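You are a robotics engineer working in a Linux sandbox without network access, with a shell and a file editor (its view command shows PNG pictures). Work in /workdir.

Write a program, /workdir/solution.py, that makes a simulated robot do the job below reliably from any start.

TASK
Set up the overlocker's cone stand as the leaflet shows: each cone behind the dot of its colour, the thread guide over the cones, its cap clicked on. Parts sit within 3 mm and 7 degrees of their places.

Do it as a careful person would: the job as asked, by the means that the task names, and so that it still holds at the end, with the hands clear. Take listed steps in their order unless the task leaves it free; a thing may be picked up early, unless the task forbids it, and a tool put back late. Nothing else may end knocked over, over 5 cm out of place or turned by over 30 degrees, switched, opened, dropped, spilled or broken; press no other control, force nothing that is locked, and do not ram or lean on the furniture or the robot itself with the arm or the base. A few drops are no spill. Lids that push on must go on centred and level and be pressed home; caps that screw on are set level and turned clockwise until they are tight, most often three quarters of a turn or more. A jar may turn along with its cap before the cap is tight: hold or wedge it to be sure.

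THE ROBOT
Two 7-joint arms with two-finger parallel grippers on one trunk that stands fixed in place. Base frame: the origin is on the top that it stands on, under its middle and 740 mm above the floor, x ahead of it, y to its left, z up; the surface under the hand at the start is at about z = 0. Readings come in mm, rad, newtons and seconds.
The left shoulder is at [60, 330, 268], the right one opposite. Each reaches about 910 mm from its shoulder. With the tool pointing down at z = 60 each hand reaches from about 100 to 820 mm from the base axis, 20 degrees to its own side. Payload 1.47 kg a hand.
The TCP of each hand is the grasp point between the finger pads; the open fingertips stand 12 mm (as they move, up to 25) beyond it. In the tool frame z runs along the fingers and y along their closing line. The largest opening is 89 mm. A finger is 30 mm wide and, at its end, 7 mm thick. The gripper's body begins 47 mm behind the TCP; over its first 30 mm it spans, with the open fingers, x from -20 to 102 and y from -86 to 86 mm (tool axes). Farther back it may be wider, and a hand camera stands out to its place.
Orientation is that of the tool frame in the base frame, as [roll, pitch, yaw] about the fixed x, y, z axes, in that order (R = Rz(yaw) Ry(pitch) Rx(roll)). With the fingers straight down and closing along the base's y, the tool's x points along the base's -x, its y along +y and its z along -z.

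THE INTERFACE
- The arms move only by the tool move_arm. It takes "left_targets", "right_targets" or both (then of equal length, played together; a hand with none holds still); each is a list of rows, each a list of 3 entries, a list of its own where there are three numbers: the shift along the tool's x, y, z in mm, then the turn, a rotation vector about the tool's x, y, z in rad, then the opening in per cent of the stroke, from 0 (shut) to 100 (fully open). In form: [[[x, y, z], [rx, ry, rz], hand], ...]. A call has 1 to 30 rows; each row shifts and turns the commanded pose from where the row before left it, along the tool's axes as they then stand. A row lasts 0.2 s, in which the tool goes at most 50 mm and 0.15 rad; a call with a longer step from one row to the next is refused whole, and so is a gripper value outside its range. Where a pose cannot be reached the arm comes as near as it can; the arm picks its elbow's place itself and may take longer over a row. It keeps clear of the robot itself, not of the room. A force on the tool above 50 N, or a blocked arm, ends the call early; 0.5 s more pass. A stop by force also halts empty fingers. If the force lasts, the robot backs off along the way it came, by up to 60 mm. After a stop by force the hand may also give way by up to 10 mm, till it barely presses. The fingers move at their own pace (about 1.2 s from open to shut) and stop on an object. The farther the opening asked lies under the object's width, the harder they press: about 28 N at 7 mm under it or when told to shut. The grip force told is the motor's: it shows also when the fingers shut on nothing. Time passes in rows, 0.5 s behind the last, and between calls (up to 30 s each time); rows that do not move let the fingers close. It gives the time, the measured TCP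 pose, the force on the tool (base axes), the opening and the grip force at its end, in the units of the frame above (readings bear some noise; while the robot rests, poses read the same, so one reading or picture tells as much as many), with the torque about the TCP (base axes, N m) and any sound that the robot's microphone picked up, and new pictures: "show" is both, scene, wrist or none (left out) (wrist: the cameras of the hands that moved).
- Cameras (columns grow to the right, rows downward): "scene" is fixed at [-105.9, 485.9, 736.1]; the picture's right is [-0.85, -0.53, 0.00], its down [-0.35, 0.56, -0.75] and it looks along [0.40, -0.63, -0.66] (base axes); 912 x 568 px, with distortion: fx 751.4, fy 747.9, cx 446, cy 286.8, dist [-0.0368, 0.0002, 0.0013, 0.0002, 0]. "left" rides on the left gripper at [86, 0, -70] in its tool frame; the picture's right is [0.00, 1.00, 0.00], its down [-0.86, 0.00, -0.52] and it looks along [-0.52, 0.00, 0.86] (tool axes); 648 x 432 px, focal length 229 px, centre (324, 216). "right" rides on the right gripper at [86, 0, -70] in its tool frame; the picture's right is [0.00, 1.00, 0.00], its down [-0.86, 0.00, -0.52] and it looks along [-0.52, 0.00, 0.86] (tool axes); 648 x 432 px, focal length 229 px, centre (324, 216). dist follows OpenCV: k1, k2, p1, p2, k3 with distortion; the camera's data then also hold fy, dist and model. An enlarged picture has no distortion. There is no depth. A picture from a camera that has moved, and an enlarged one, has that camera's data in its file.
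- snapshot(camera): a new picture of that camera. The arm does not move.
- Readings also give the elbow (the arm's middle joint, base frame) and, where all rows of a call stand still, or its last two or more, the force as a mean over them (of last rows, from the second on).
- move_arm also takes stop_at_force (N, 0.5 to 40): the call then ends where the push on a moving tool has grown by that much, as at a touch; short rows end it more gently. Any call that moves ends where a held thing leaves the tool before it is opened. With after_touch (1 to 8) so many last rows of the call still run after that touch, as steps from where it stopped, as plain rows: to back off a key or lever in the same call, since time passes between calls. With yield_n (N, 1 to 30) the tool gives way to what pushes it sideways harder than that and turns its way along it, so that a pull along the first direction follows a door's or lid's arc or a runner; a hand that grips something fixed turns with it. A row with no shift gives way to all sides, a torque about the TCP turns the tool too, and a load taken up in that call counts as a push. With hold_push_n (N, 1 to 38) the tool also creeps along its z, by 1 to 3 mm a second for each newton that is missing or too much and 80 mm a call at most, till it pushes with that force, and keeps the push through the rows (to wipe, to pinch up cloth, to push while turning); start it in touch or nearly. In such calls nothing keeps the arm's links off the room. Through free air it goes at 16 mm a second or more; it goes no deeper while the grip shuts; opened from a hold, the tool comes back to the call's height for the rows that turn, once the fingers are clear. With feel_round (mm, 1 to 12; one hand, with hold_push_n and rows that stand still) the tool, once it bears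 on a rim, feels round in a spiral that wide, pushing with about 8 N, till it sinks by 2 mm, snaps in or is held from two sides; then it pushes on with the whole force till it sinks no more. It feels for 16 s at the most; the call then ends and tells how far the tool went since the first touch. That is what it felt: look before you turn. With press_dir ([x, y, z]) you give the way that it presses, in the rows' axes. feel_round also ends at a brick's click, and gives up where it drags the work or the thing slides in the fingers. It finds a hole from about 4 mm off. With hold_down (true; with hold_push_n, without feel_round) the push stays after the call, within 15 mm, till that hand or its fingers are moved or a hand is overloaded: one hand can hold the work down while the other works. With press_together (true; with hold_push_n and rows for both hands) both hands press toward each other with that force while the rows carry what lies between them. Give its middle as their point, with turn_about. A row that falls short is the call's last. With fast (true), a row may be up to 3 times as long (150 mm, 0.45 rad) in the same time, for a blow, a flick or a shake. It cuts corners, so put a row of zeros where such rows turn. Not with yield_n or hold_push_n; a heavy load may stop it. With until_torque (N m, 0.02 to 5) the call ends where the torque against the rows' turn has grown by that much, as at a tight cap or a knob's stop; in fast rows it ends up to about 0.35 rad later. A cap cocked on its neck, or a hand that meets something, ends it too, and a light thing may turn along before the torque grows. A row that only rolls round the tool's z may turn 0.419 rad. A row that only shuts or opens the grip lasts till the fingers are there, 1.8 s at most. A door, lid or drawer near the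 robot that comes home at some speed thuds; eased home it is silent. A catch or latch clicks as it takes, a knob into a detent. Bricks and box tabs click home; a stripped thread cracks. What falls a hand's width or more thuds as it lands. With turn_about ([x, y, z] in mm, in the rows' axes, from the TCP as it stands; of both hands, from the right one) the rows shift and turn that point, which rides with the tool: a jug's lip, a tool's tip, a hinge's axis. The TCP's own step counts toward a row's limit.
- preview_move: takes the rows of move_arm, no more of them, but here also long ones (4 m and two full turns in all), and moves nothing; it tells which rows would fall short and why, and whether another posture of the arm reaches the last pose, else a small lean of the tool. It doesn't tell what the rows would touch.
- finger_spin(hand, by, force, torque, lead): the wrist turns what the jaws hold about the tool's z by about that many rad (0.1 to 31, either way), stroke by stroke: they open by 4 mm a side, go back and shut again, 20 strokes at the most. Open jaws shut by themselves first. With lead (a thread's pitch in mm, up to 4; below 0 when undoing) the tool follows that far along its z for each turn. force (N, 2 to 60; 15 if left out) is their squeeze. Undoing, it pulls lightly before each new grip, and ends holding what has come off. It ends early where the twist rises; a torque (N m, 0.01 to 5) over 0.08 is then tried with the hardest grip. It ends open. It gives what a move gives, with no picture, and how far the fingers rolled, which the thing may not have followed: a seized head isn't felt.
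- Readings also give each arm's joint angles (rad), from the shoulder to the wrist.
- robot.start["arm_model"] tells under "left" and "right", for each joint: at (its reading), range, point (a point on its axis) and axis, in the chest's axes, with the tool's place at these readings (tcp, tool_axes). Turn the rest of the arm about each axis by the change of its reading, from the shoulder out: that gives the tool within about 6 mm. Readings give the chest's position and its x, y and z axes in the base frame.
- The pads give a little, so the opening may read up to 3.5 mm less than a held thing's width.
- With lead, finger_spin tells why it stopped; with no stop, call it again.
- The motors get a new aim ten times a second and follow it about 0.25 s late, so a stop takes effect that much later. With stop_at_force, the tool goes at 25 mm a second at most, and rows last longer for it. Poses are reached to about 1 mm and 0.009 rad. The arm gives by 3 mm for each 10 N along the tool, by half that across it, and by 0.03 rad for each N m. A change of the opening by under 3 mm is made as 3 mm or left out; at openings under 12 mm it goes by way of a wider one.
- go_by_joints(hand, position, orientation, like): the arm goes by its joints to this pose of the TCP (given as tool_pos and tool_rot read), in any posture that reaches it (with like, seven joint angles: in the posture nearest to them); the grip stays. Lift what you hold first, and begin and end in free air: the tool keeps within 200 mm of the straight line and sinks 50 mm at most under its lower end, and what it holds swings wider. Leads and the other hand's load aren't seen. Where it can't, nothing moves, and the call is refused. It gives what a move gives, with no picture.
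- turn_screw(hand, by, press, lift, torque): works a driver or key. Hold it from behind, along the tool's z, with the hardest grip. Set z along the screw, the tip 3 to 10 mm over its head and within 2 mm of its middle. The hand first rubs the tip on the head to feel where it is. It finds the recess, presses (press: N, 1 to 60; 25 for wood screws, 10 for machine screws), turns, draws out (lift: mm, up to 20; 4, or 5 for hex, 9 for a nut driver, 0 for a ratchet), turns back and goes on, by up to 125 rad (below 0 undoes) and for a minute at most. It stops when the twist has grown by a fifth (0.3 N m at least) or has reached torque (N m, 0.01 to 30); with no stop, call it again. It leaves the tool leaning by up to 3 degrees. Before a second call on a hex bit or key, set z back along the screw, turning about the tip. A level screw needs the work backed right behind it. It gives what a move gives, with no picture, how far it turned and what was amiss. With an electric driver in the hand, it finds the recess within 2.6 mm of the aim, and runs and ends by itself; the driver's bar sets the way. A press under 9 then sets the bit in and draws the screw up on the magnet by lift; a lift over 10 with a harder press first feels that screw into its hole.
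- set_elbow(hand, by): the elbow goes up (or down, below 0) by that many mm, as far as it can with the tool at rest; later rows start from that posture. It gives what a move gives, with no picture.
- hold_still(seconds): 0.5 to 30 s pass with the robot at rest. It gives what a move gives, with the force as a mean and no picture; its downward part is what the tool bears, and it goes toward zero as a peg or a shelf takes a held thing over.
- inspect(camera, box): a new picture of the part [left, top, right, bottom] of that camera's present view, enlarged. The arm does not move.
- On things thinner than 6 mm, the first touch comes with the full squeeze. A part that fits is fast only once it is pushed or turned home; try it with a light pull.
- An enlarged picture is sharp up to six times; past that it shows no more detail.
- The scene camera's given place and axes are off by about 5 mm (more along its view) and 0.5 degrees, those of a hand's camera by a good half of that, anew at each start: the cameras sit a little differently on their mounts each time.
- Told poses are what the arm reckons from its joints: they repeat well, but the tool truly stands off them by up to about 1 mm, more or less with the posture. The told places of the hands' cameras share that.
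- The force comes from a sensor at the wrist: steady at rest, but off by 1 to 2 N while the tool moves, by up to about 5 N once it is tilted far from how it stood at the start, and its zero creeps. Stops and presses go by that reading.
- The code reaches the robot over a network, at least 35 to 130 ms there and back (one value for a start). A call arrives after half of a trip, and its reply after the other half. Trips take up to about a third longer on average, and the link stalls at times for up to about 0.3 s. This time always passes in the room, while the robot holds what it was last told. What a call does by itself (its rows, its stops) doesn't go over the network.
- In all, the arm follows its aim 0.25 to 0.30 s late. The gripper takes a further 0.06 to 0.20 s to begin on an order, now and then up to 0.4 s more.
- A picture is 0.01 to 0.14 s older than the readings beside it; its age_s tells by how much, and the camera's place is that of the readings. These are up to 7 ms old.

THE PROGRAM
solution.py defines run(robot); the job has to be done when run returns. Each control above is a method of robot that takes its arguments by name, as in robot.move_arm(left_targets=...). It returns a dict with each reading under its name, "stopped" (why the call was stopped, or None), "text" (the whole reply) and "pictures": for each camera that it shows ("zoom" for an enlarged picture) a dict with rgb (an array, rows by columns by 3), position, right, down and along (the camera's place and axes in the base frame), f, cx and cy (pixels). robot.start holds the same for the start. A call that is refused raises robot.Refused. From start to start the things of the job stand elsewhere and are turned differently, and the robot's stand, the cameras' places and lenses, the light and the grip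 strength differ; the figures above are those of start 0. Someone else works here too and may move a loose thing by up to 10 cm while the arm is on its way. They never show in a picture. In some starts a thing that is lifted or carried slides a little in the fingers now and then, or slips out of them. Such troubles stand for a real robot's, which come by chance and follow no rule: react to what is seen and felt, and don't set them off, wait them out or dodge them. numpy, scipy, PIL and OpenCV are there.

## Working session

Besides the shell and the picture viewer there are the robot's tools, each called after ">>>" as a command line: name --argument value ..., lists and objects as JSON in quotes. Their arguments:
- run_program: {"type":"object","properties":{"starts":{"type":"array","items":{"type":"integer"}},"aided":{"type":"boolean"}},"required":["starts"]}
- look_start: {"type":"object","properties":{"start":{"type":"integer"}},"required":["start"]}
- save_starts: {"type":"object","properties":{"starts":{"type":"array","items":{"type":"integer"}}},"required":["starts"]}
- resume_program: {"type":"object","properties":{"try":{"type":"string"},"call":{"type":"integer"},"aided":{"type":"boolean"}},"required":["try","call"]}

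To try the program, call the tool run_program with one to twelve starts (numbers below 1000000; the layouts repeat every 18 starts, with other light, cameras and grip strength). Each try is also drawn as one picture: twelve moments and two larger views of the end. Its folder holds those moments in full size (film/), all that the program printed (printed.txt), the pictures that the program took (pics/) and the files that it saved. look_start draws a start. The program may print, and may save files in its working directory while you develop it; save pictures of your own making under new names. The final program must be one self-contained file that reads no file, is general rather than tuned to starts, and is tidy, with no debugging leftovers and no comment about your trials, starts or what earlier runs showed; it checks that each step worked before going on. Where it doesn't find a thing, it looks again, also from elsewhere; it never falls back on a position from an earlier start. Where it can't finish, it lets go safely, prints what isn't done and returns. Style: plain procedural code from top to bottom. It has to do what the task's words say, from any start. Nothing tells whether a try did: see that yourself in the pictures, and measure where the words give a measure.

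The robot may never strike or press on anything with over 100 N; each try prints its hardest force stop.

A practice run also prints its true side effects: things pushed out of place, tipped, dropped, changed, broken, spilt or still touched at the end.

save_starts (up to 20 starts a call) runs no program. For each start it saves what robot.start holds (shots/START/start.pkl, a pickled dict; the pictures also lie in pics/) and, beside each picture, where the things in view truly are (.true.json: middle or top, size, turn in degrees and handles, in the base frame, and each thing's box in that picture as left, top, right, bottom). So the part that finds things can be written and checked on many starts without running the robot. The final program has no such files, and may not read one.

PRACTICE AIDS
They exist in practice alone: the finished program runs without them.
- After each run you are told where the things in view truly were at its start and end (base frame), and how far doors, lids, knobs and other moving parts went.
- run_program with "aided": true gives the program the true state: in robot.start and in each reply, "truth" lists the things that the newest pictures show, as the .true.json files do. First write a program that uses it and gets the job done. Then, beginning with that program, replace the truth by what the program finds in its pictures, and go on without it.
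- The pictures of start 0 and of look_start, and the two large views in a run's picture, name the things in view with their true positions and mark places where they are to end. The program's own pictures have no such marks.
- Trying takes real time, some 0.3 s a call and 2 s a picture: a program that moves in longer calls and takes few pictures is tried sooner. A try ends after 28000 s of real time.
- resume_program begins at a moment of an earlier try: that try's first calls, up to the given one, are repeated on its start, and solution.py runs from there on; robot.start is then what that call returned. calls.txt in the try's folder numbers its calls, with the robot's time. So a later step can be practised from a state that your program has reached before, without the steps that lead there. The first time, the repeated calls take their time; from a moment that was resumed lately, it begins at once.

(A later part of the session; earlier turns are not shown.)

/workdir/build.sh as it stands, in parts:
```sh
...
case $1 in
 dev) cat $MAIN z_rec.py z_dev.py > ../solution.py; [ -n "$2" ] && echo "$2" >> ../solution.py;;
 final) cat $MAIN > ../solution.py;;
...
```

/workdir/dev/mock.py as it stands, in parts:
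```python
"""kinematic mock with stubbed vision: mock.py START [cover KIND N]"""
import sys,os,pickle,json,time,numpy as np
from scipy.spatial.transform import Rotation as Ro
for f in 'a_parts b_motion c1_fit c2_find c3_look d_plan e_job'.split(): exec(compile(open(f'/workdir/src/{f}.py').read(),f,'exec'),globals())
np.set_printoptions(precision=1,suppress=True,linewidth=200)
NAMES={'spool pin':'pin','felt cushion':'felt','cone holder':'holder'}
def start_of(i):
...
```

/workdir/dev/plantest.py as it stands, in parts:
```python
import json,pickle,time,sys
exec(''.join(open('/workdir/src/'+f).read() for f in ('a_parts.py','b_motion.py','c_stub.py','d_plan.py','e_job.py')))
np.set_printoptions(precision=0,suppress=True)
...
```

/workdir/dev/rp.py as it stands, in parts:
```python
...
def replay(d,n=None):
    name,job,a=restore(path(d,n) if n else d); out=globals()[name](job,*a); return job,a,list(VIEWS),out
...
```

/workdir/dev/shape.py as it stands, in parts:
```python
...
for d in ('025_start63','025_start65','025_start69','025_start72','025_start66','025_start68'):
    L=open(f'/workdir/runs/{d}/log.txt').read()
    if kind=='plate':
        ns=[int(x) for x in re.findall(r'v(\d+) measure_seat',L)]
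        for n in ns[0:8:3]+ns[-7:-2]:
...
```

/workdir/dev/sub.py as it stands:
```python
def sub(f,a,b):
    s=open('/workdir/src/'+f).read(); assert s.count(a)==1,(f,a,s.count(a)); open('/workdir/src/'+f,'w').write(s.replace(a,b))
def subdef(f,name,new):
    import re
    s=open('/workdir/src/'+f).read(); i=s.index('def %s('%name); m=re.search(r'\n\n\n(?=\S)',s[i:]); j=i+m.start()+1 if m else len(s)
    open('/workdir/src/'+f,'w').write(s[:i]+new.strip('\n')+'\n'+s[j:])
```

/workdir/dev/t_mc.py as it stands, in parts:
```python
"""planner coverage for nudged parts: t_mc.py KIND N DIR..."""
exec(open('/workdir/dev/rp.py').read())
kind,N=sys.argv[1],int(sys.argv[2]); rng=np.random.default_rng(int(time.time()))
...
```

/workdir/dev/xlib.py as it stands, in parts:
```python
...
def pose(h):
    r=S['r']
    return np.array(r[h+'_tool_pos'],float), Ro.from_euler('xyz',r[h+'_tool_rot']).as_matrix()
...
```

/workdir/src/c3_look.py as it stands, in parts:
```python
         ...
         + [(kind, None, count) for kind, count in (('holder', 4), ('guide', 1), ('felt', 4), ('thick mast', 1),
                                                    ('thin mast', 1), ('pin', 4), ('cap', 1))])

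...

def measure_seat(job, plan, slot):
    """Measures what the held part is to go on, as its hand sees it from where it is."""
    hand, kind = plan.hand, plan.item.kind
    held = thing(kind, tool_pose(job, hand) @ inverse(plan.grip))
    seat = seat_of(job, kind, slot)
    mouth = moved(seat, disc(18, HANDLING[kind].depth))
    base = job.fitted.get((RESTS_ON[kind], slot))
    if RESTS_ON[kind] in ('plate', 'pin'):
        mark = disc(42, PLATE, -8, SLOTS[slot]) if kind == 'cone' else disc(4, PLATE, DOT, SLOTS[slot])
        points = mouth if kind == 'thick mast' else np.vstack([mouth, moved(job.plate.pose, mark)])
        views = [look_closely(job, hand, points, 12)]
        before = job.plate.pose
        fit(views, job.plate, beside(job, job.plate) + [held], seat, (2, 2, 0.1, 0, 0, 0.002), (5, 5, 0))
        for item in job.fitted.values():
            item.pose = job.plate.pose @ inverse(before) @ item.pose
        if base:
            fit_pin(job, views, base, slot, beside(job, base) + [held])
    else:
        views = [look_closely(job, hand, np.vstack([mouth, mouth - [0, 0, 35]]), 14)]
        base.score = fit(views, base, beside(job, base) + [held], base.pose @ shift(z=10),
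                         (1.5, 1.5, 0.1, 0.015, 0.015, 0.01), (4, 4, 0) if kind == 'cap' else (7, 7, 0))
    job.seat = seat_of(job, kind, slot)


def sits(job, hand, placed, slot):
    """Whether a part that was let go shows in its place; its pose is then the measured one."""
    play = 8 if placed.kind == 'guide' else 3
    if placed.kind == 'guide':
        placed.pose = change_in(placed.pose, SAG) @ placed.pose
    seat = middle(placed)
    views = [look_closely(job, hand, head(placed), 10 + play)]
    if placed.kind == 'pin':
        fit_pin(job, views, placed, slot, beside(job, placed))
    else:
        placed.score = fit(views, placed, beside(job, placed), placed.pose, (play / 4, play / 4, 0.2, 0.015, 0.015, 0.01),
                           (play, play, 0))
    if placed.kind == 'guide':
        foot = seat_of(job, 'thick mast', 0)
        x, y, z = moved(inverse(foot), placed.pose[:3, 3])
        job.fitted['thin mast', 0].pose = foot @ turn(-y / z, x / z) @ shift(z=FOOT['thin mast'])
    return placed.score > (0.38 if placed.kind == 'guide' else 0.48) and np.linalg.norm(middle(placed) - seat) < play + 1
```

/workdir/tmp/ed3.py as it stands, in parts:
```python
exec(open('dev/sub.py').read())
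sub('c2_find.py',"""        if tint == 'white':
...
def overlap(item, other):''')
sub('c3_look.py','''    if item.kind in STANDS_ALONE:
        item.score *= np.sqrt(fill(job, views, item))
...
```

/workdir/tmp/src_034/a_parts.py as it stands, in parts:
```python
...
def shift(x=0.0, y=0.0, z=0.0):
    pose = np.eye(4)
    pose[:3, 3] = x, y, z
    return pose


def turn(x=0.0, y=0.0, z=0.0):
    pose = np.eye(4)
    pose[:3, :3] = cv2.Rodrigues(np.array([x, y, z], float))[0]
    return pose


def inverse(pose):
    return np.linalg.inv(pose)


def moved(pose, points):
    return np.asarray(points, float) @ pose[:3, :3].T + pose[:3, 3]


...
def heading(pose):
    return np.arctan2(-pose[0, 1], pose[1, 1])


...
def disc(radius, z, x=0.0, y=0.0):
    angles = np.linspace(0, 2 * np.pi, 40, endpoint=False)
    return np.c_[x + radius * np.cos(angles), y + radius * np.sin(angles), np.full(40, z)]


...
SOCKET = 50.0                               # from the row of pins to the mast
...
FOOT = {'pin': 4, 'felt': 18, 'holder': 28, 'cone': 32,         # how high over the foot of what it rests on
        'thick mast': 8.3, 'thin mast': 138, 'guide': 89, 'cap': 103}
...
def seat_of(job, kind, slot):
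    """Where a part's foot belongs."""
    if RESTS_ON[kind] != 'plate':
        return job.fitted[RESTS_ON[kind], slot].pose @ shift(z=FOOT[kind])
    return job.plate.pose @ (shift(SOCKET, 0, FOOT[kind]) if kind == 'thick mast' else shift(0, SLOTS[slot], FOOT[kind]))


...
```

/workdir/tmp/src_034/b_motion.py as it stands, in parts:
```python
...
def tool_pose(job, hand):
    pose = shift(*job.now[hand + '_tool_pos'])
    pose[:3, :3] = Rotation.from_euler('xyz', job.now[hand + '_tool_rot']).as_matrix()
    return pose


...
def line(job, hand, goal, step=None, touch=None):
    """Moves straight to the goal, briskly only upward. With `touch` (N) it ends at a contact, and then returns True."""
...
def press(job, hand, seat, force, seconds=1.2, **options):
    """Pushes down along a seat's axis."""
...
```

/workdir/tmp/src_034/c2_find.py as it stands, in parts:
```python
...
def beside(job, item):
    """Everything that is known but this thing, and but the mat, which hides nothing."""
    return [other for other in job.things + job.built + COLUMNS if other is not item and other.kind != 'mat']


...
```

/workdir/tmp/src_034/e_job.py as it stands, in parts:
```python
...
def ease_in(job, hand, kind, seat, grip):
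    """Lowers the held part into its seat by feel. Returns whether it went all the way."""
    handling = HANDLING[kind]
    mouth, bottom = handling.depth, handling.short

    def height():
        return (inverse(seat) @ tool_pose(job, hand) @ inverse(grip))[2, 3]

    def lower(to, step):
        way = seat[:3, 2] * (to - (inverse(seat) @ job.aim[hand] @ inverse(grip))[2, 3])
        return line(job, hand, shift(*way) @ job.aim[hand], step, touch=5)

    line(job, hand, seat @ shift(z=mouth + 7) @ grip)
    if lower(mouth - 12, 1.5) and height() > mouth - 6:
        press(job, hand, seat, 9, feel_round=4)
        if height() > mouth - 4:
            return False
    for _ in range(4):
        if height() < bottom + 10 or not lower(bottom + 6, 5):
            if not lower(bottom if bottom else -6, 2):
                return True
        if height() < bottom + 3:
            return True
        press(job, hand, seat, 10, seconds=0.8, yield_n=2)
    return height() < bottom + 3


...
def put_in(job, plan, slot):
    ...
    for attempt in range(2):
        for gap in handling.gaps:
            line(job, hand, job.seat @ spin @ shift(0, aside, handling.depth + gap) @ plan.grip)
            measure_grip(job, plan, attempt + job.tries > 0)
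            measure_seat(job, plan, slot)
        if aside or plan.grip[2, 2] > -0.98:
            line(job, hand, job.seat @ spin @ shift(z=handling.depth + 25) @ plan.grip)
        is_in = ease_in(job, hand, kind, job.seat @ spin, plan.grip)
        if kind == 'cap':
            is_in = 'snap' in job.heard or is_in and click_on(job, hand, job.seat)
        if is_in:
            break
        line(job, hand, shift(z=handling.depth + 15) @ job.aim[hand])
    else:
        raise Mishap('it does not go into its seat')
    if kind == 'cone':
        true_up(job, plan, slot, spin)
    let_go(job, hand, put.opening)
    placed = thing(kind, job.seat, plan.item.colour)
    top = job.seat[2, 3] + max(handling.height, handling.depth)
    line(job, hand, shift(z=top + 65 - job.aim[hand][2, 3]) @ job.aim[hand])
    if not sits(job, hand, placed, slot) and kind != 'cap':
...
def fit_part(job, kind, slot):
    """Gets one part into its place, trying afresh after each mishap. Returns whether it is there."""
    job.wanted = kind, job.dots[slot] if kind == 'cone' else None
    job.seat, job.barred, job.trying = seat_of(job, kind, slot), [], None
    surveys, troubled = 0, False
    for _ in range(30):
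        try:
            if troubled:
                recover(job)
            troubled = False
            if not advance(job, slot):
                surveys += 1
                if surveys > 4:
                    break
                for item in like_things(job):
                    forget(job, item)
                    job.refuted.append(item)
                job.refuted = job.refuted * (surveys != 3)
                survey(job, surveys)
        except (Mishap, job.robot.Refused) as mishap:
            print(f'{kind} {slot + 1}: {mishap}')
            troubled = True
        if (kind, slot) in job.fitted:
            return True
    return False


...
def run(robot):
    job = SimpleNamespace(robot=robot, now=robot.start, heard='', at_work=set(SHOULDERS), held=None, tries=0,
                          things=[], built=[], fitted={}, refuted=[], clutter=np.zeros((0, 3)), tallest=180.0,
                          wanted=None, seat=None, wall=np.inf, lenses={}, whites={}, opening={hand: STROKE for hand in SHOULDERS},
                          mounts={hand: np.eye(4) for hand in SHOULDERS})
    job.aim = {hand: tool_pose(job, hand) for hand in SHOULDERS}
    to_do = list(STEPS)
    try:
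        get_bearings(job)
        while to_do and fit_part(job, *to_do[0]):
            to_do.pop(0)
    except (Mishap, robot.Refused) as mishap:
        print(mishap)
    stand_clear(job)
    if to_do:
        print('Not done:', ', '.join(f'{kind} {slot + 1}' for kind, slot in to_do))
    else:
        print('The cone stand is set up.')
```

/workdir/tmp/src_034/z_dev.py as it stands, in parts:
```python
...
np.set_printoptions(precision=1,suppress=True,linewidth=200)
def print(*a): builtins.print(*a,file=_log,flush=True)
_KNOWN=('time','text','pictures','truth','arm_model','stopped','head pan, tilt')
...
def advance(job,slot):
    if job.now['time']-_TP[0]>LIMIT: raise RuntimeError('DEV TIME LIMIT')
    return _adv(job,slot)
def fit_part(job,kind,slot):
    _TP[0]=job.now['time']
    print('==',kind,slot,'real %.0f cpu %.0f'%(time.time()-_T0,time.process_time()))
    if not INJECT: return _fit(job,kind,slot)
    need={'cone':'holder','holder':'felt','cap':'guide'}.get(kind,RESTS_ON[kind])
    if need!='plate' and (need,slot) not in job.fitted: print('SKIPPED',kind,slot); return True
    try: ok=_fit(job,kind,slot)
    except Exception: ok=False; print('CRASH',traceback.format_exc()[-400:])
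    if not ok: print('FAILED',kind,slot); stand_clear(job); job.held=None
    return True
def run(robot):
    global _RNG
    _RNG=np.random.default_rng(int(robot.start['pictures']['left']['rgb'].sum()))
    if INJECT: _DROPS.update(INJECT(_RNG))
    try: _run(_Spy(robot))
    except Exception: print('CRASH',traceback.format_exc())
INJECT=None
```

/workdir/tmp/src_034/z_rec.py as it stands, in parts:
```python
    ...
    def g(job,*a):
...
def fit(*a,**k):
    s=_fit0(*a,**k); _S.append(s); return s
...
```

```bash
cd /workdir; export OMP_NUM_THREADS=1 OPENBLAS_NUM_THREADS=1; cat > tmp/t_cap.py <<'E'
exec(open('/workdir/dev/rp.py').read())
import re
for d in sorted(os.listdir('runs')):
    if d[:3] not in ('034','035'): continue
    L=open(f'runs/{d}/log.txt').read().split('== cap 0')
    if len(L)<2 or 'snap' not in L[1]: continue
    for n in map(int,re.findall(r'v(\d+) measure_seat',L[1])):
        job,a,V,out=replay(d,n); m=job.fitted['thin mast',0]; g=job.fitted['guide',0]
        tool=tool_pose(job,a[0].hand); c=job.plate.pose@shift(SOCKET)
        print(d,n,'stud',(moved(m.pose,[0,0,114])-c[:3,3])[:2],'s%.2f'%m.score,'guide',(g.pose[:3,3]-c[:3,3]),'s%.2f'%g.score,'cam az %.1f'%heading(tool))
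E
python3 tmp/t_cap.py > tmp/cap_old.txt
python3 - <<'E'
exec(open('dev/sub.py').read())
sub('c3_look.py','''def measure_seat(job, plan, slot):''','''def fit_guide(job, views, guide, others):
    """Fits the guide on its masts, which lean with it."""
    guide.score = fit(views, guide, others, guide.pose, (2, 2, 0.2, 0.015, 0.015, 0.01), (8, 8, 0))
    foot = seat_of(job, 'thick mast', 0)
    x, y, z = moved(inverse(foot), guide.pose[:3, 3])
    job.fitted['thin mast', 0].pose = foot @ turn(-y / z, x / z) @ shift(z=FOOT['thin mast'])


def measure_seat(job, plan, slot):''')
sub('c3_look.py','''        base.score = fit(views, base, beside(job, base) + [held], base.pose @ shift(z=10),
                         (1.5, 1.5, 0.1, 0.015, 0.015, 0.01), (4, 4, 0) if kind == 'cap' else (7, 7, 0))
''','''        if kind == 'cap':
            guide = job.fitted['guide', 0]
            fit_guide(job, views, guide, beside(job, guide) + [held])
        else:
            fit(views, base, beside(job, base) + [held], base.pose @ shift(z=10), (1.5, 1.5, 0.1, 0.015, 0.015, 0.01), (7, 7, 0))
''')
sub('c3_look.py','''    else:
        placed.score = fit(views, placed, beside(job, placed), placed.pose, (play / 4, play / 4, 0.2, 0.015, 0.015, 0.01),
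                           (play, play, 0))
    if placed.kind == 'guide':
        foot = seat_of(job, 'thick mast', 0)
        x, y, z = moved(inverse(foot), placed.pose[:3, 3])
        job.fitted['thin mast', 0].pose = foot @ turn(-y / z, x / z) @ shift(z=FOOT['thin mast'])
''','''    elif placed.kind == 'guide':
        fit_guide(job, views, placed, beside(job, placed))
    else:
        placed.score = fit(views, placed, beside(job, placed), placed.pose, (0.75, 0.75, 0.2, 0.015, 0.015, 0.01), (3, 3, 0))
''')
E
python3 tmp/t_cap.py > tmp/cap_new.txt; paste <(cut -c5-48 tmp/cap_old.txt) <(cut -c18- tmp/cap_new.txt)
```

```text
start159 123 stud [-6.5  0.5] s0.77 guide [ 	stud [-5.1  0.2] s0.69 guide [ -4.6   0.2 235.2] s0.76 cam az -1.0
start160 119 stud [-6.  -0.5] s0.70 guide [ 	stud [-5.5 -0.4] s0.70 guide [ -4.9  -0.4 235.1] s0.67 cam az 3.1
start161 137 stud [-7.   0.1] s0.67 guide [ 	stud [-6.7  0.1] s0.67 guide [ -6.    0.1 235.2] s0.66 cam az 3.1
start162 125 stud [-7.1  0.4] s0.73 guide [ 	stud [-6.9  0.7] s0.69 guide [ -6.2   0.6 235.1] s0.68 cam az 3.1
start163 128 stud [-7.9  0.5] s0.63 guide [ 	stud [-6.2  0.3] s0.68 guide [ -5.5   0.3 235.1] s0.74 cam az -0.5
start163 130 stud [-7.8 -0.3] s0.63 guide [ 	stud [-6.2 -0.5] s0.63 guide [ -5.5  -0.5 235.1] s0.74 cam az -0.5
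start164 123 stud [-8.7  0.3] s0.69 guide [ 	stud [-8.6  0.7] s0.71 guide [ -7.7   0.6 235.2] s0.71 cam az 3.1
start166 141 stud [-6.1 -0.2] s0.58 guide [ 	stud [-5.8  0. ] s0.63 guide [ -5.2   0.  235.1] s0.60 cam az 3.1
start167 122 stud [-7.   0.2] s0.74 guide [ 	stud [-6.8  0.4] s0.70 guide [ -6.1   0.4 235.2] s0.68 cam az 3.1
start168 123 stud [-10.1   2.9] s0.44 guide 	stud [-7.4  0.2] s0.71 guide [ -6.7   0.2 235. ] s0.70 cam az 2.4
start168 125 stud [-10.8   2.5] s0.45 guide 	stud [-7.6 -0.8] s0.44 guide [ -6.8  -0.7 235. ] s0.69 cam az 2.4
start168 127 stud [-8.3 -0.2] s0.46 guide [ 	stud [-6.6 -2.1] s0.45 guide [ -5.9  -1.9 235.2] s0.72 cam az 1.9
start169 128 stud [-5.8 -0.1] s0.66 guide [ 	stud [-4.2 -0.4] s0.65 guide [ -3.8  -0.4 235.2] s0.75 cam az -0.5
start169 130 stud [-7.8 -0.4] s0.61 guide [ 	stud [-6.1 -0.6] s0.66 guide [ -5.5  -0.6 235.1] s0.74 cam az -0.5
start170 115 stud [-7.2 -0.3] s0.71 guide [ 	stud [-6.9 -0. ] s0.67 guide [ -6.2  -0.  235.2] s0.63 cam az 3.1
start171 124 stud [-7.   0.3] s0.74 guide [ 	stud [-6.1  0. ] s0.67 guide [ -5.5   0.  235.3] s0.79 cam az -1.2
start176 126 stud [-7.2  1.2] s0.68 guide [ 	stud [-7.   1.6] s0.68 guide [ -6.3   1.5 235.2] s0.65 cam az 3.1
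start183 124 stud [-8.1  1.5] s0.54 guide [ 	stud [-6.2  1.3] s0.64 guide [ -5.6   1.1 235.1] s0.74 cam az -0.5
start183 126 stud [-8.4  1.3] s0.54 guide [ 	stud [-6.5  1.1] s0.54 guide [ -5.9   0.9 235.1] s0.72 cam az -0.5
start183 128 stud [-7.4  0.9] s0.70 guide [ 	stud [-6.1  0.4] s0.54 guide [ -5.5   0.3 235.1] s0.75 cam az -1.2
```

```bash
cd /workdir; export OMP_NUM_THREADS=1 OPENBLAS_NUM_THREADS=1; python3 - <<'E'
exec(open('dev/sub.py').read())
sub('e_job.py','''    line(job, hand, seat @ shift(z=mouth + 7) @ grip)
    if lower(mouth - 12, 1.5) and height() > mouth - 6:
        press(job, hand, seat, 9, feel_round=4)
        if height() > mouth - 4:
            return False
''','''    # The masts give way to a sliding search, so the mouth is felt for in separate touches.
    for aside in [(0, 0, 0), *disc(2.2, 0)[[20, 0, 13, 33, 27, 7]]]:
        line(job, hand, shift(*aside) @ seat @ shift(z=mouth + 7) @ grip)
        if lower(mouth - 12, 1.5) and height() > mouth - 6:
            press(job, hand, seat, 9, seconds=1, yield_n=2)
        if height() < mouth - 4:
            break
        line(job, hand, shift(z=14) @ job.aim[hand])
    else:
        return False
''')
E
grep -n "def press" -A8 src/b_motion.py; grep -h -A4 '\[10, 2\]' runs/03[45]*/log.txt | cut -c1-150 | head -40
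```

```text
132:def press(job, hand, seat, force, seconds=1.2, **options):
133-    """Pushes down along a seat's axis."""
134-    rows = rows_to(job, hand, job.aim[hand], 1) * round(seconds / 0.2)
135-    way = -seat[:3, 2] @ job.aim[hand][:3, :3]
136-    if way[2] < 0.98:
137-        options['press_dir'] = way.tolist()
138-    command(job, hand, job.robot.move_arm, **{hand + '_targets': rows}, hold_push_n=force, **options)
139-
140-
   #394 592s r m [ 258.  -261.4  150.9] F [-3.  -0.7  9.8] w 43.2 22.9 [10, 2]   
   #395 594s r m [ 258.3 -261.   151.9] F [-1.3 -1.   3.1] w 43.2 22.3 [5]  stopped in row 3 (right hand): touch; the  
   #396 595s r m [ 258.4 -261.5  150.6] F [-3.1 -0.5 10.2] w 43.2 22.5 [10, 2]   
   #397 596s r m [ 258.4 -261.4  151.5] F [-0.9 -0.1  3.2] w 43.2 22.1 [5]  stopped in row 3 (right hand): touch; the  
   #398 598s r m [ 258.5 -261.5  151.1] F [-2.1 -0.1  8.3] w 43.2 22.3 [10, 2]   
   #399 599s r m [ 258.5 -261.5  151.6] F [-0.5  0.   3.6] w 43.2 22.0 [5]  stopped in row 3 (right hand): touch; the  
   #400 600s r m [ 258.4 -261.3  150.9] F [-2.1 -0.5  8.7] w 43.2 21.9 [10, 2]   
   #401 601s r m [ 257.7 -261.6  233.3] F [-1.  -0.4 -1.2] w 43.2 22.0    
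   #402 602s r m [ 257.5 -261.   305.5] F [-0.3 -0.6 -1. ] w 43.2 22.0    
  v066 measure_grip [0s] d [ 0.2  0.2 -7.6] r [ 0.  -0.9 -0. ] s0.73
  v067 measure_seat [0s] d [ 0.   0.  -0.1] r [-0.   0.   0.1] s['0.83']
--
   #591 820s r m [ 309.5 -149.   284. ] F [-1.3 -0.4 10.3] w 22.0 22.9 [10, 2]   
   #592 821s r m [ 308.2 -149.5  271.9] F [-0.9 -0.3  0.1] w 22.0 22.8 [5]   
   #593 823s r m [ 308.6 -149.4  270.6] F [-1.2 -0.4  1.1] w 22.0 22.7 [5]  stopped in row 4 (right hand): touch; the  
   #594 824s r m [ 307.9 -149.8  270.7] F [-1.  -0.3  0.3] w 44.0 0.1    
   #595 825s r m [ 307.8 -149.7  333.7] F [-1.1 -0.6  0.4] w 44.0 0.0    
--
   #118 217s r m [ 260.5 -241.5  101.9] F [-1.9 -1.3  8.9] w 7.9 21.8 [10, 2]   
   #119 218s r m [ 260.5 -241.2  100.9] F [ 0.  -0.3 -0.4] w 7.9 22.1 [5]  stopped in row 1 (right hand): touch; the  
   #120 220s r m [ 259.8 -241.2   99.8] F [-0.4 -0.6  7.3] w 7.9 22.1 [10, 2]   
   #121 221s r m [ 259.9 -241.1   99.4] F [ 0.  -0.3 -0.5] w 7.9 21.8 [5]  stopped in row 2 (right hand): touch; the  
   #122 222s r m [ 260.2 -240.8   99.2] F [-0.4 -0.7  8. ] w 7.9 21.9 [10, 2]   
   #123 223s r m [ 260.1 -240.8   99.3] F [-0.3 -0.4  0.6] w 7.9 21.6 [5]  stopped in row 2 (right hand): touch; the  
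   #124 224s r m [ 260.2 -241.1   99.2] F [-0.8 -0.6  8.2] w 7.9 21.8 [10, 2]   
   #125 225s r m [ 259.4 -241.4  129.3] F [-0.2 -0.4 -0.6] w 7.9 22.3    
pin 2: it does not go into its seat
   #127 227s r m [ 260.2 -241.4  306.5] F [-0.1 -0.5 -0.5] w 7.9 21.8    
   #128 228s r J [ 257.  -240.3  306.7] F [0.1 0.  0. ] w 7.9 22.0  [ 0.7 -0.4 -0.2  2.2  3.1 -1.3  2.3]  
--
   #571 821s r m [207.9 -83.6 144.8] F [-1.2 -1.9  8.1] w 44.4 23.6 [10, 2]   
   #572 822s r m [208.  -83.8 145.7] F [ 0.3 -0.2  2.5] w 44.4 23.0 [5]  stopped in row 3 (right hand): touch; the  
   #573 824s r m [208.2 -83.4 144.6] F [-2.4 -1.3 10.3] w 44.4 23.7 [10, 2]   
   #574 825s r m [207.8 -83.4 145.7] F [ 0.1 -0.2  2.8] w 44.4 23.8 [5]  stopped in row 3 (right hand): touch; the  
   #575 826s r m [208.3 -83.1 144.6] F [-1.  -2.4 10.2] w 44.4 23.7 [10, 2]   
   #576 828s r m [207.7 -83.7 145.8] F [-0.6 -1.   4.9] w 44.4 23.4 [5]  stopped in row 3 (right hand): touch; the  
   #577 829s r m [207.8 -83.6 144.9] F [-1.2 -1.2  8.8] w 44.4 23.4 [10, 2]   
   #578 830s r m [207.  -84.6 226.8] F [-0.1  0.5 -0.9] w 44.4 23.5    
   #579 831s r m [208.2 -84.4 297.5] F [-0.5 -0.1 -1.6] w 44.4 23.6    
  v095 measure_grip [0s] d [-0.3  0.1 -5.9] r [ 0.1  0.  -0. ] s0.72
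```

```bash
cd /workdir; export OMP_NUM_THREADS=1 OPENBLAS_NUM_THREADS=1; python3 - <<'E'
exec(open('dev/sub.py').read())
sub('e_job.py',"        if height() < mouth - 4:\n            break","        if height() < mouth - 4 or 'snap' in job.heard:\n            break")
sub('e_job.py',"""        except (Mishap, job.robot.Refused) as mishap:
            print(f'{kind} {slot + 1}: {mishap}')""","""        except Exception as mishap:
            print(f'{kind} {slot + 1}: {mishap}')""")
sub('e_job.py',"""        except (Mishap, job.robot.Refused) as mishap:
            print(f'standing clear: {mishap}')""","""        except Exception as mishap:
            print(f'standing clear: {mishap}')""")
sub('e_job.py',"    except (Mishap, robot.Refused) as mishap:","    except Exception as mishap:")
sub('z_dev.py',"def print(*a): builtins.print(*a,file=_log,flush=True)","""import sys
def print(*a):
    builtins.print(*a,file=_log,flush=True); e=sys.exc_info()[1]
    if e is not None and not isinstance(e,Mishap) and 'Refused' not in type(e).__name__: builtins.print('BUG',traceback.format_exc()[-700:],file=_log,flush=True)
class _Limit(BaseException): pass""")
sub('z_dev.py',"raise RuntimeError('DEV TIME LIMIT')","raise _Limit('DEV TIME LIMIT')")
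sub('z_dev.py',"    except Exception: ok=False;","    except _Limit: ok=False;")
sub('z_dev.py',"    except Exception: print('CRASH',traceback.format_exc())","    except _Limit: print('CRASH limit')")
E
./build.sh dev 'LIMIT=700'; python3 dev/mock.py 14 | tail -2
```

```text
2048 ../solution.py
The cone stand is set up.
5s
```

>>> run_program --starts '[172,173,174,175,177,178,179,181]'

```text
start 172: the program ran to its end; ended at 884 s after 648 calls; force stops 0; side effects: none; picture: runs/036_start172/film.png
truly, at the start (base frame, mm): spool pin middle [232.0, 173.0, 59.0], turned -90.0 degrees; felt cushion middle [205.0, -431.0, 14.0], turned 176.0 degrees; cone holder middle [332.0, -415.0, 28.0], turned -90.0 degrees; yellow overlock cone middle [422.0, 45.0, 65.0], turned -90.0 degrees; spool pin middle [232.0, 121.0, 59.0], turned -90.0 degrees; cone holder middle [486.0, -595.0, 25.0], turned -20.0 degrees; green overlock cone middle [331.0, 144.0, 65.0], turned 0.0 degrees; spool pin middle [232.0, 69.0, 59.0], turned -90.0 degrees; cone holder middle [410.0, -436.0, 28.0], turned -64.0 degrees; blue overlock cone middle [407.0, 121.0, 65.0], turned 178.0 degrees; spool pin middle [232.0, 17.0, 59.0], turned -90.0 degrees; felt cushion middle [336.0, -640.0, 12.0], turned -145.0 degrees; cone holder middle [326.0, -490.0, 28.0], turned 168.0 degrees; red overlock cone middle [322.0, 45.0, 65.0], turned -90.0 degrees; thick mast middle [407.0, -35.0, 92.0], turned -90.0 degrees; thin mast middle [357.0, -355.0, 66.0], turned -90.0 degrees
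truly, at the end (base frame, mm): spool pin middle [257.0, -86.0, 63.0], turned -80.0 degrees; felt cushion middle [258.0, -314.0, 36.0], turned -143.0 degrees; cone holder middle [257.0, -238.0, 60.0], turned -90.0 degrees; yellow overlock cone middle [257.0, -85.0, 97.0], turned -80.0 degrees; spool pin middle [257.0, -162.0, 63.0], turned -90.0 degrees; felt cushion middle [257.0, -86.0, 36.0], turned 51.0 degrees; green overlock cone middle [257.0, -161.0, 97.0], turned -30.0 degrees; spool pin middle [257.0, -238.0, 63.0], turned 120.0 degrees; felt cushion middle [257.0, -237.0, 36.0], turned -58.0 degrees; cone holder middle [257.0, -162.0, 60.0], turned 76.0 degrees; blue overlock cone middle [257.0, -238.0, 97.0], turned 111.0 degrees; spool pin middle [257.0, -314.0, 63.0], turned -120.0 degrees; felt cushion middle [257.0, -162.0, 36.0], turned -76.0 degrees; cone holder middle [257.0, -85.0, 60.0], turned -25.0 degrees; red overlock cone middle [257.0, -312.0, 97.0], turned -140.0 degrees; thick mast middle [306.0, -200.0, 100.0], turned -180.0 degrees

start 173: the program ran to its end; ended at 981 s after 718 calls; force stops 0; side effects: none; picture: runs/036_start173/film.png
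truly, at the start (base frame, mm): spool pin middle [232.0, 473.0, 59.0], turned -90.0 degrees; cone holder middle [307.0, -104.0, 28.0], turned 66.0 degrees; yellow overlock cone middle [433.0, 344.0, 65.0], turned -157.0 degrees; spool pin middle [232.0, 421.0, 59.0], turned -90.0 degrees; cone holder middle [469.0, -288.0, 28.0], turned -136.0 degrees; green overlock cone middle [322.0, 445.0, 65.0], turned -90.0 degrees; spool pin middle [232.0, 369.0, 59.0], turned -90.0 degrees; felt cushion middle [252.0, -304.0, 14.0], turned -87.0 degrees; cone holder middle [420.0, -134.0, 28.0], turned -15.0 degrees; blue overlock cone middle [411.0, 464.0, 65.0], turned -35.0 degrees; spool pin middle [232.0, 317.0, 59.0], turned -90.0 degrees; felt cushion middle [335.0, -182.0, 14.0], turned -154.0 degrees; cone holder middle [393.0, -275.0, 28.0], turned 10.0 degrees; red overlock cone middle [322.0, 345.0, 65.0], turned -90.0 degrees; thick mast middle [407.0, 265.0, 92.0], turned -90.0 degrees; thin mast middle [357.0, -55.0, 66.0], turned -90.0 degrees
truly, at the end (base frame, mm): felt cushion middle [257.0, 214.0, 36.0], turned 60.0 degrees; yellow overlock cone middle [258.0, 215.0, 97.0], turned -150.0 degrees; felt cushion middle [258.0, -14.0, 36.0], turned -77.0 degrees; green overlock cone middle [259.0, 137.0, 97.0], turned -170.0 degrees; felt cushion middle [258.0, 62.0, 36.0], turned -147.0 degrees; blue overlock cone middle [258.0, 62.0, 97.0], turned -125.0 degrees; felt cushion middle [257.0, 139.0, 36.0], turned -82.0 degrees; red overlock cone middle [257.0, -13.0, 97.0], turned -80.0 degrees; thick mast middle [306.0, 100.0, 100.0], turned -180.0 degrees; thin mast middle [302.0, 101.0, 212.0], turned -90.0 degrees; thread guide middle [277.0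, 101.0, 250.0], turned 90.0 degrees; mast cap middle [299.0, 101.0, 268.0], turned -10.0 degrees

start 174: the program ran to its end; ended at 976 s after 702 calls; force stops 0; side effects: none; picture: runs/036_start174/film.png
truly, at the start (base frame, mm): spool pin middle [232.0, 173.0, 59.0], turned -90.0 degrees; cone holder middle [319.0, -410.0, 28.0], turned -180.0 degrees; yellow overlock cone middle [439.0, 58.0, 65.0], turned 164.0 degrees; spool pin middle [232.0, 121.0, 59.0], turned -90.0 degrees; felt cushion middle [266.0, -497.0, 14.0], turned 109.0 degrees; cone holder middle [330.0, -629.0, 28.0], turned 42.0 degrees; green overlock cone middle [322.0, 145.0, 65.0], turned -90.0 degrees; spool pin middle [232.0, 69.0, 59.0], turned -90.0 degrees; cone holder middle [441.0, -426.0, 28.0], turned 39.0 degrees; blue overlock cone middle [422.0, 145.0, 65.0], turned -90.0 degrees; spool pin middle [232.0, 17.0, 59.0], turned -90.0 degrees; felt cushion middle [350.0, -544.0, 14.0], turned 103.0 degrees; cone holder middle [424.0, -503.0, 28.0], turned -90.0 degrees; red overlock cone middle [341.0, 41.0, 65.0], turned 164.0 degrees; thick mast middle [407.0, -35.0, 92.0], turned -90.0 degrees; thin mast middle [357.0, -355.0, 66.0], turned -90.0 degrees
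truly, at the end (base frame, mm): spool pin middle [257.0, -162.0, 63.0], turned -90.0 degrees; felt cushion middle [257.0, -314.0, 36.0], turned -35.0 degrees; cone holder middle [257.0, -238.0, 60.0], turned -170.0 degrees; yellow overlock cone middle [257.0, -86.0, 97.0], turned 174.0 degrees; spool pin middle [257.0, -86.0, 63.0], turned -170.0 degrees; felt cushion middle [257.0, -238.0, 36.0], turned -89.0 degrees; cone holder middle [257.0, -85.0, 60.0], turned 122.0 degrees; green overlock cone middle [256.0, -161.0, 97.0], turned -130.0 degrees; spool pin middle [257.0, -238.0, 63.0], turned -110.0 degrees; felt cushion middle [257.0, -86.0, 36.0], turned -65.0 degrees; cone holder middle [257.0, -314.0, 60.0], turned 29.0 degrees; blue overlock cone middle [258.0, -238.0, 97.0], turned -120.0 degrees; spool pin middle [257.0, -314.0, 63.0], turned -110.0 degrees; felt cushion middle [257.0, -162.0, 36.0], turned 33.0 degrees; cone holder middle [257.0, -162.0, 60.0], turned -40.0 degrees; red overlock cone middle [257.0, -316.0, 97.0], turned 104.0 degrees

start 175: the program ran to its end; ended at 1059 s after 764 calls; force stops 0; side effects: none; picture: runs/036_start175/film.png
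truly, at the start (base frame, mm): spool pin middle [232.0, 173.0, 59.0], turned -90.0 degrees; felt cushion middle [101.0, -436.0, 5.0], turned 73.0 degrees; cone holder middle [419.0, -374.0, 28.0], turned -5.0 degrees; yellow overlock cone middle [406.0, 39.0, 65.0], turned 3.0 degrees; spool pin middle [232.0, 121.0, 59.0], turned -90.0 degrees; felt cushion middle [275.0, -583.0, 14.0], turned 19.0 degrees; cone holder middle [364.0, -598.0, 28.0], turned -86.0 degrees; green overlock cone middle [322.0, 145.0, 65.0], turned -90.0 degrees; spool pin middle [232.0, 69.0, 59.0], turned -90.0 degrees; felt cushion middle [119.0, -594.0, 5.0], turned 48.0 degrees; cone holder middle [414.0, -433.0, 28.0], turned 90.0 degrees; blue overlock cone middle [422.0, 145.0, 65.0], turned -90.0 degrees; spool pin middle [232.0, 17.0, 59.0], turned -90.0 degrees; felt cushion middle [320.0, -479.0, 14.0], turned -157.0 degrees; cone holder middle [410.0, -532.0, 28.0], turned -162.0 degrees; red overlock cone middle [322.0, 45.0, 65.0], turned -90.0 degrees
truly, at the end (base frame, mm): spool pin middle [257.0, -86.0, 63.0], turned -90.0 degrees; felt cushion middle [257.0, -314.0, 36.0], turned -143.0 degrees; cone holder middle [257.0, -314.0, 60.0], turned -55.0 degrees; yellow overlock cone middle [257.0, -86.0, 97.0], turned 3.0 degrees; spool pin middle [257.0, -162.0, 63.0], turned -100.0 degrees; felt cushion middle [257.0, -162.0, 36.0], turned 148.0 degrees; cone holder middle [257.0, -86.0, 60.0], turned -6.0 degrees; green overlock cone middle [257.0, -162.0, 97.0], turned -120.0 degrees; spool pin middle [257.0, -238.0, 63.0], turned 120.0 degrees; felt cushion middle [256.0, -85.0, 36.0], turned -149.0 degrees; cone holder middle [258.0, -238.0, 60.0], turned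 60.0 degrees; blue overlock cone middle [258.0, -237.0, 97.0], turned -50.0 degrees; spool pin middle [257.0, -314.0, 63.0], turned -120.0 degrees; felt cushion middle [257.0, -238.0, 36.0], turned -106.0 degrees; cone holder middle [258.0, -161.0, 60.0], turned -142.0 degrees; red overlock cone middle [256.0, -312.0, 97.0], turned 170.0 degrees

start 177: the program ran to its end; ended at 927 s after 672 calls; force stops 0; side effects: none; picture: runs/036_start177/film.png
truly, at the start (base frame, mm): spool pin middle [232.0, 223.0, 59.0], turned -90.0 degrees; felt cushion middle [240.0, -365.0, 14.0], turned -90.0 degrees; cone holder middle [332.0, -365.0, 28.0], turned -90.0 degrees; yellow overlock cone middle [422.0, 95.0, 65.0], turned -90.0 degrees; spool pin middle [232.0, 171.0, 59.0], turned -90.0 degrees; felt cushion middle [272.0, -537.0, 14.0], turned 149.0 degrees; cone holder middle [360.0, -556.0, 28.0], turned 116.0 degrees; green overlock cone middle [322.0, 195.0, 65.0], turned -90.0 degrees; spool pin middle [232.0, 119.0, 59.0], turned -90.0 degrees; cone holder middle [424.0, -365.0, 28.0], turned -90.0 degrees; blue overlock cone middle [402.0, 214.0, 65.0], turned -98.0 degrees; spool pin middle [232.0, 67.0, 59.0], turned -90.0 degrees; felt cushion middle [332.0, -453.0, 14.0], turned -90.0 degrees; cone holder middle [419.0, -472.0, 28.0], turned 53.0 degrees; red overlock cone middle [322.0, 95.0, 65.0], turned -90.0 degrees; thick mast middle [407.0, 15.0, 92.0], turned -90.0 degrees
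truly, at the end (base frame, mm): felt cushion middle [257.0, -265.0, 36.0], turned -55.0 degrees; yellow overlock cone middle [257.0, -35.0, 97.0], turned -110.0 degrees; felt cushion middle [258.0, -36.0, 36.0], turned 71.0 degrees; green overlock cone middle [258.0, -111.0, 97.0], turned -138.0 degrees; felt cushion middle [257.0, -188.0, 36.0], turned 173.0 degrees; blue overlock cone middle [256.0, -189.0, 97.0], turned -36.0 degrees; felt cushion middle [257.0, -112.0, 36.0], turned -78.0 degrees; red overlock cone middle [257.0, -262.0, 97.0], turned -110.0 degrees; thick mast middle [306.0, -150.0, 100.0], turned 180.0 degrees; thin mast middle [302.0, -149.0, 212.0], turned -90.0 degrees; thread guide middle [277.0, -149.0, 250.0], turned -90.0 degrees; mast cap middle [299.0, -149.0, 268.0], turned -30.0 degrees

start 178: the program ran to its end; ended at 1497 s after 1012 calls; force stops 0; side effects: none; picture: runs/036_start178/film.png
truly, at the start (base frame, mm): spool pin middle [232.0, 323.0, 59.0], turned -90.0 degrees; felt cushion middle [266.0, -258.0, 14.0], turned -168.0 degrees; cone holder middle [443.0, -216.0, 28.0], turned 165.0 degrees; yellow overlock cone middle [408.0, 208.0, 65.0], turned -176.0 degrees; spool pin middle [232.0, 271.0, 59.0], turned -90.0 degrees; felt cushion middle [210.0, -349.0, 14.0], turned 140.0 degrees; cone holder middle [324.0, -461.0, 28.0], turned -2.0 degrees; green overlock cone middle [308.0, 308.0, 65.0], turned -2.0 degrees; spool pin middle [232.0, 219.0, 59.0], turned -90.0 degrees; felt cushion middle [215.0, -446.0, 14.0], turned 169.0 degrees; cone holder middle [427.0, -283.0, 28.0], turned 96.0 degrees; blue overlock cone middle [402.0, 301.0, 65.0], turned -84.0 degrees;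 spool pin middle [232.0, 167.0, 59.0], turned -90.0 degrees; felt cushion middle [332.0, -353.0, 14.0], turned -90.0 degrees; cone holder middle [461.0, -380.0, 28.0], turned 44.0 degrees; red overlock cone middle [322.0, 195.0, 65.0], turned -90.0 degrees
truly, at the end (base frame, mm): felt cushion middle [257.0, -88.0, 36.0], turned 148.0 degrees; yellow overlock cone middle [259.0, 64.0, 97.0], turned 164.0 degrees; felt cushion middle [257.0, -164.0, 36.0], turned 19.0 degrees; green overlock cone middle [258.0, -14.0, 97.0], turned -59.0 degrees; felt cushion middle [256.0, -12.0, 36.0], turned -96.0 degrees; blue overlock cone middle [257.0, -89.0, 97.0], turned 155.0 degrees; felt cushion middle [257.0, 64.0, 36.0], turned -70.0 degrees; red overlock cone middle [258.0, -165.0, 97.0], turned -170.0 degrees; thick mast middle [307.0, -50.0, 100.0], turned 180.0 degrees; thin mast middle [307.0, -50.0, 212.0], turned -90.0 degrees; thread guide middle [381.0, -40.0, 19.0], turned -81.0 degrees; mast cap middle [435.0, -455.0, 19.0], turned -31.0 degrees; cone stand leaflet middle [620.0, -79.0, 133.0], turned -93.0 degrees; cone stand kit board middle [332.0, -50.0, 20.0], turned -90.0 degrees; cone stand base middle [266.0, -50.0, 29.0], turned -90.0 degrees

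start 179: the program ran to its end; ended at 965 s after 676 calls; force stops 0; side effects: none; picture: runs/036_start179/film.png
truly, at the start (base frame, mm): spool pin middle [232.0, 173.0, 59.0], turned -90.0 degrees; felt cushion middle [184.0, -417.0, 12.0], turned 154.0 degrees; cone holder middle [332.0, -415.0, 28.0], turned -90.0 degrees; yellow overlock cone middle [422.0, 45.0, 65.0], turned -90.0 degrees; spool pin middle [232.0, 121.0, 59.0], turned -90.0 degrees; felt cushion middle [120.0, -595.0, 5.0], turned 39.0 degrees; cone holder middle [332.0, -591.0, 28.0], turned -90.0 degrees; green overlock cone middle [322.0, 162.0, 65.0], turned 32.0 degrees; spool pin middle [232.0, 69.0, 59.0], turned -90.0 degrees; felt cushion middle [247.0, -549.0, 14.0], turned 142.0 degrees; cone holder middle [395.0, -437.0, 28.0], turned -179.0 degrees; blue overlock cone middle [422.0, 145.0, 65.0], turned -90.0 degrees; spool pin middle [232.0, 17.0, 59.0], turned -90.0 degrees; felt cushion middle [332.0, -503.0, 14.0], turned -90.0 degrees; cone holder middle [482.0, -511.0, 26.0], turned 57.0 degrees; red overlock cone middle [331.0, 64.0, 65.0], turned 26.0 degrees
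truly, at the end (base frame, mm): spool pin middle [257.0, -86.0, 63.0], turned 180.0 degrees; felt cushion middle [257.0, -314.0, 36.0], turned 104.0 degrees; cone holder middle [258.0, -238.0, 60.0], turned -90.0 degrees; yellow overlock cone middle [256.0, -86.0, 97.0], turned -90.0 degrees; spool pin middle [257.0, -162.0, 63.0], turned -100.0 degrees; felt cushion middle [257.0, -85.0, 36.0], turned 138.0 degrees; cone holder middle [258.0, -85.0, 60.0], turned -1.0 degrees; green overlock cone middle [257.0, -161.0, 97.0], turned -8.0 degrees; spool pin middle [257.0, -238.0, 63.0], turned 120.0 degrees; felt cushion middle [257.0, -162.0, 36.0], turned -77.0 degrees; cone holder middle [257.0, -162.0, 60.0], turned 151.0 degrees; blue overlock cone middle [257.0, -237.0, 97.0], turned -120.0 degrees; spool pin middle [257.0, -314.0, 63.0], turned -110.0 degrees; felt cushion middle [257.0, -238.0, 36.0], turned -119.0 degrees; cone holder middle [257.0, -314.0, 60.0], turned 126.0 degrees; red overlock cone middle [257.0, -314.0, 97.0], turned -24.0 degrees

start 181: the program ran to its end; ended at 1249 s after 890 calls; force stops 0; side effects: none; picture: runs/036_start181/film.png
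truly, at the start (base frame, mm): spool pin middle [182.0, 173.0, 59.0], turned -90.0 degrees; felt cushion middle [170.0, -639.0, 12.0], turned 140.0 degrees; cone holder middle [282.0, -415.0, 28.0], turned -90.0 degrees; yellow overlock cone middle [372.0, 45.0, 65.0], turned -90.0 degrees; spool pin middle [182.0, 121.0, 59.0], turned -90.0 degrees; felt cushion middle [190.0, -503.0, 14.0], turned -90.0 degrees; cone holder middle [276.0, -621.0, 28.0], turned -75.0 degrees; green overlock cone middle [272.0, 145.0, 65.0], turned -90.0 degrees; spool pin middle [182.0, 69.0, 59.0], turned -90.0 degrees; cone holder middle [390.0, -382.0, 28.0], turned -23.0 degrees; blue overlock cone middle [383.0, 143.0, 65.0], turned -63.0 degrees; spool pin middle [182.0, 17.0, 59.0], turned -90.0 degrees; felt cushion middle [314.0, -515.0, 14.0], turned 109.0 degrees; cone holder middle [414.0, -514.0, 28.0], turned -49.0 degrees; red overlock cone middle [272.0, 45.0, 65.0], turned -90.0 degrees; thick mast middle [357.0, -35.0, 92.0], turned -90.0 degrees
truly, at the end (base frame, mm): spool pin middle [207.0, -86.0, 63.0], turned -170.0 degrees; felt cushion middle [207.0, -314.0, 36.0], turned 107.0 degrees; yellow overlock cone middle [207.0, -84.0, 97.0], turned -80.0 degrees; spool pin middle [207.0, -162.0, 63.0], turned -111.0 degrees; felt cushion middle [207.0, -238.0, 36.0], turned 170.0 degrees; cone holder middle [207.0, -85.0, 60.0], turned 69.0 degrees; green overlock cone middle [208.0, -162.0, 97.0], turned -119.0 degrees; felt cushion middle [207.0, -162.0, 36.0], turned 57.0 degrees; blue overlock cone middle [207.0, -238.0, 97.0], turned -83.0 degrees; red overlock cone middle [208.0, -313.0, 97.0], turned -160.0 degrees; thick mast middle [256.0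, -199.0, 100.0], turned -180.0 degrees; thin mast middle [252.0, -199.0, 212.0], turned -90.0 degrees; thread guide middle [227.0, -198.0, 250.0], turned -90.0 degrees; mast cap middle [250.0, -198.0, 268.0], turned -37.0 degrees
```

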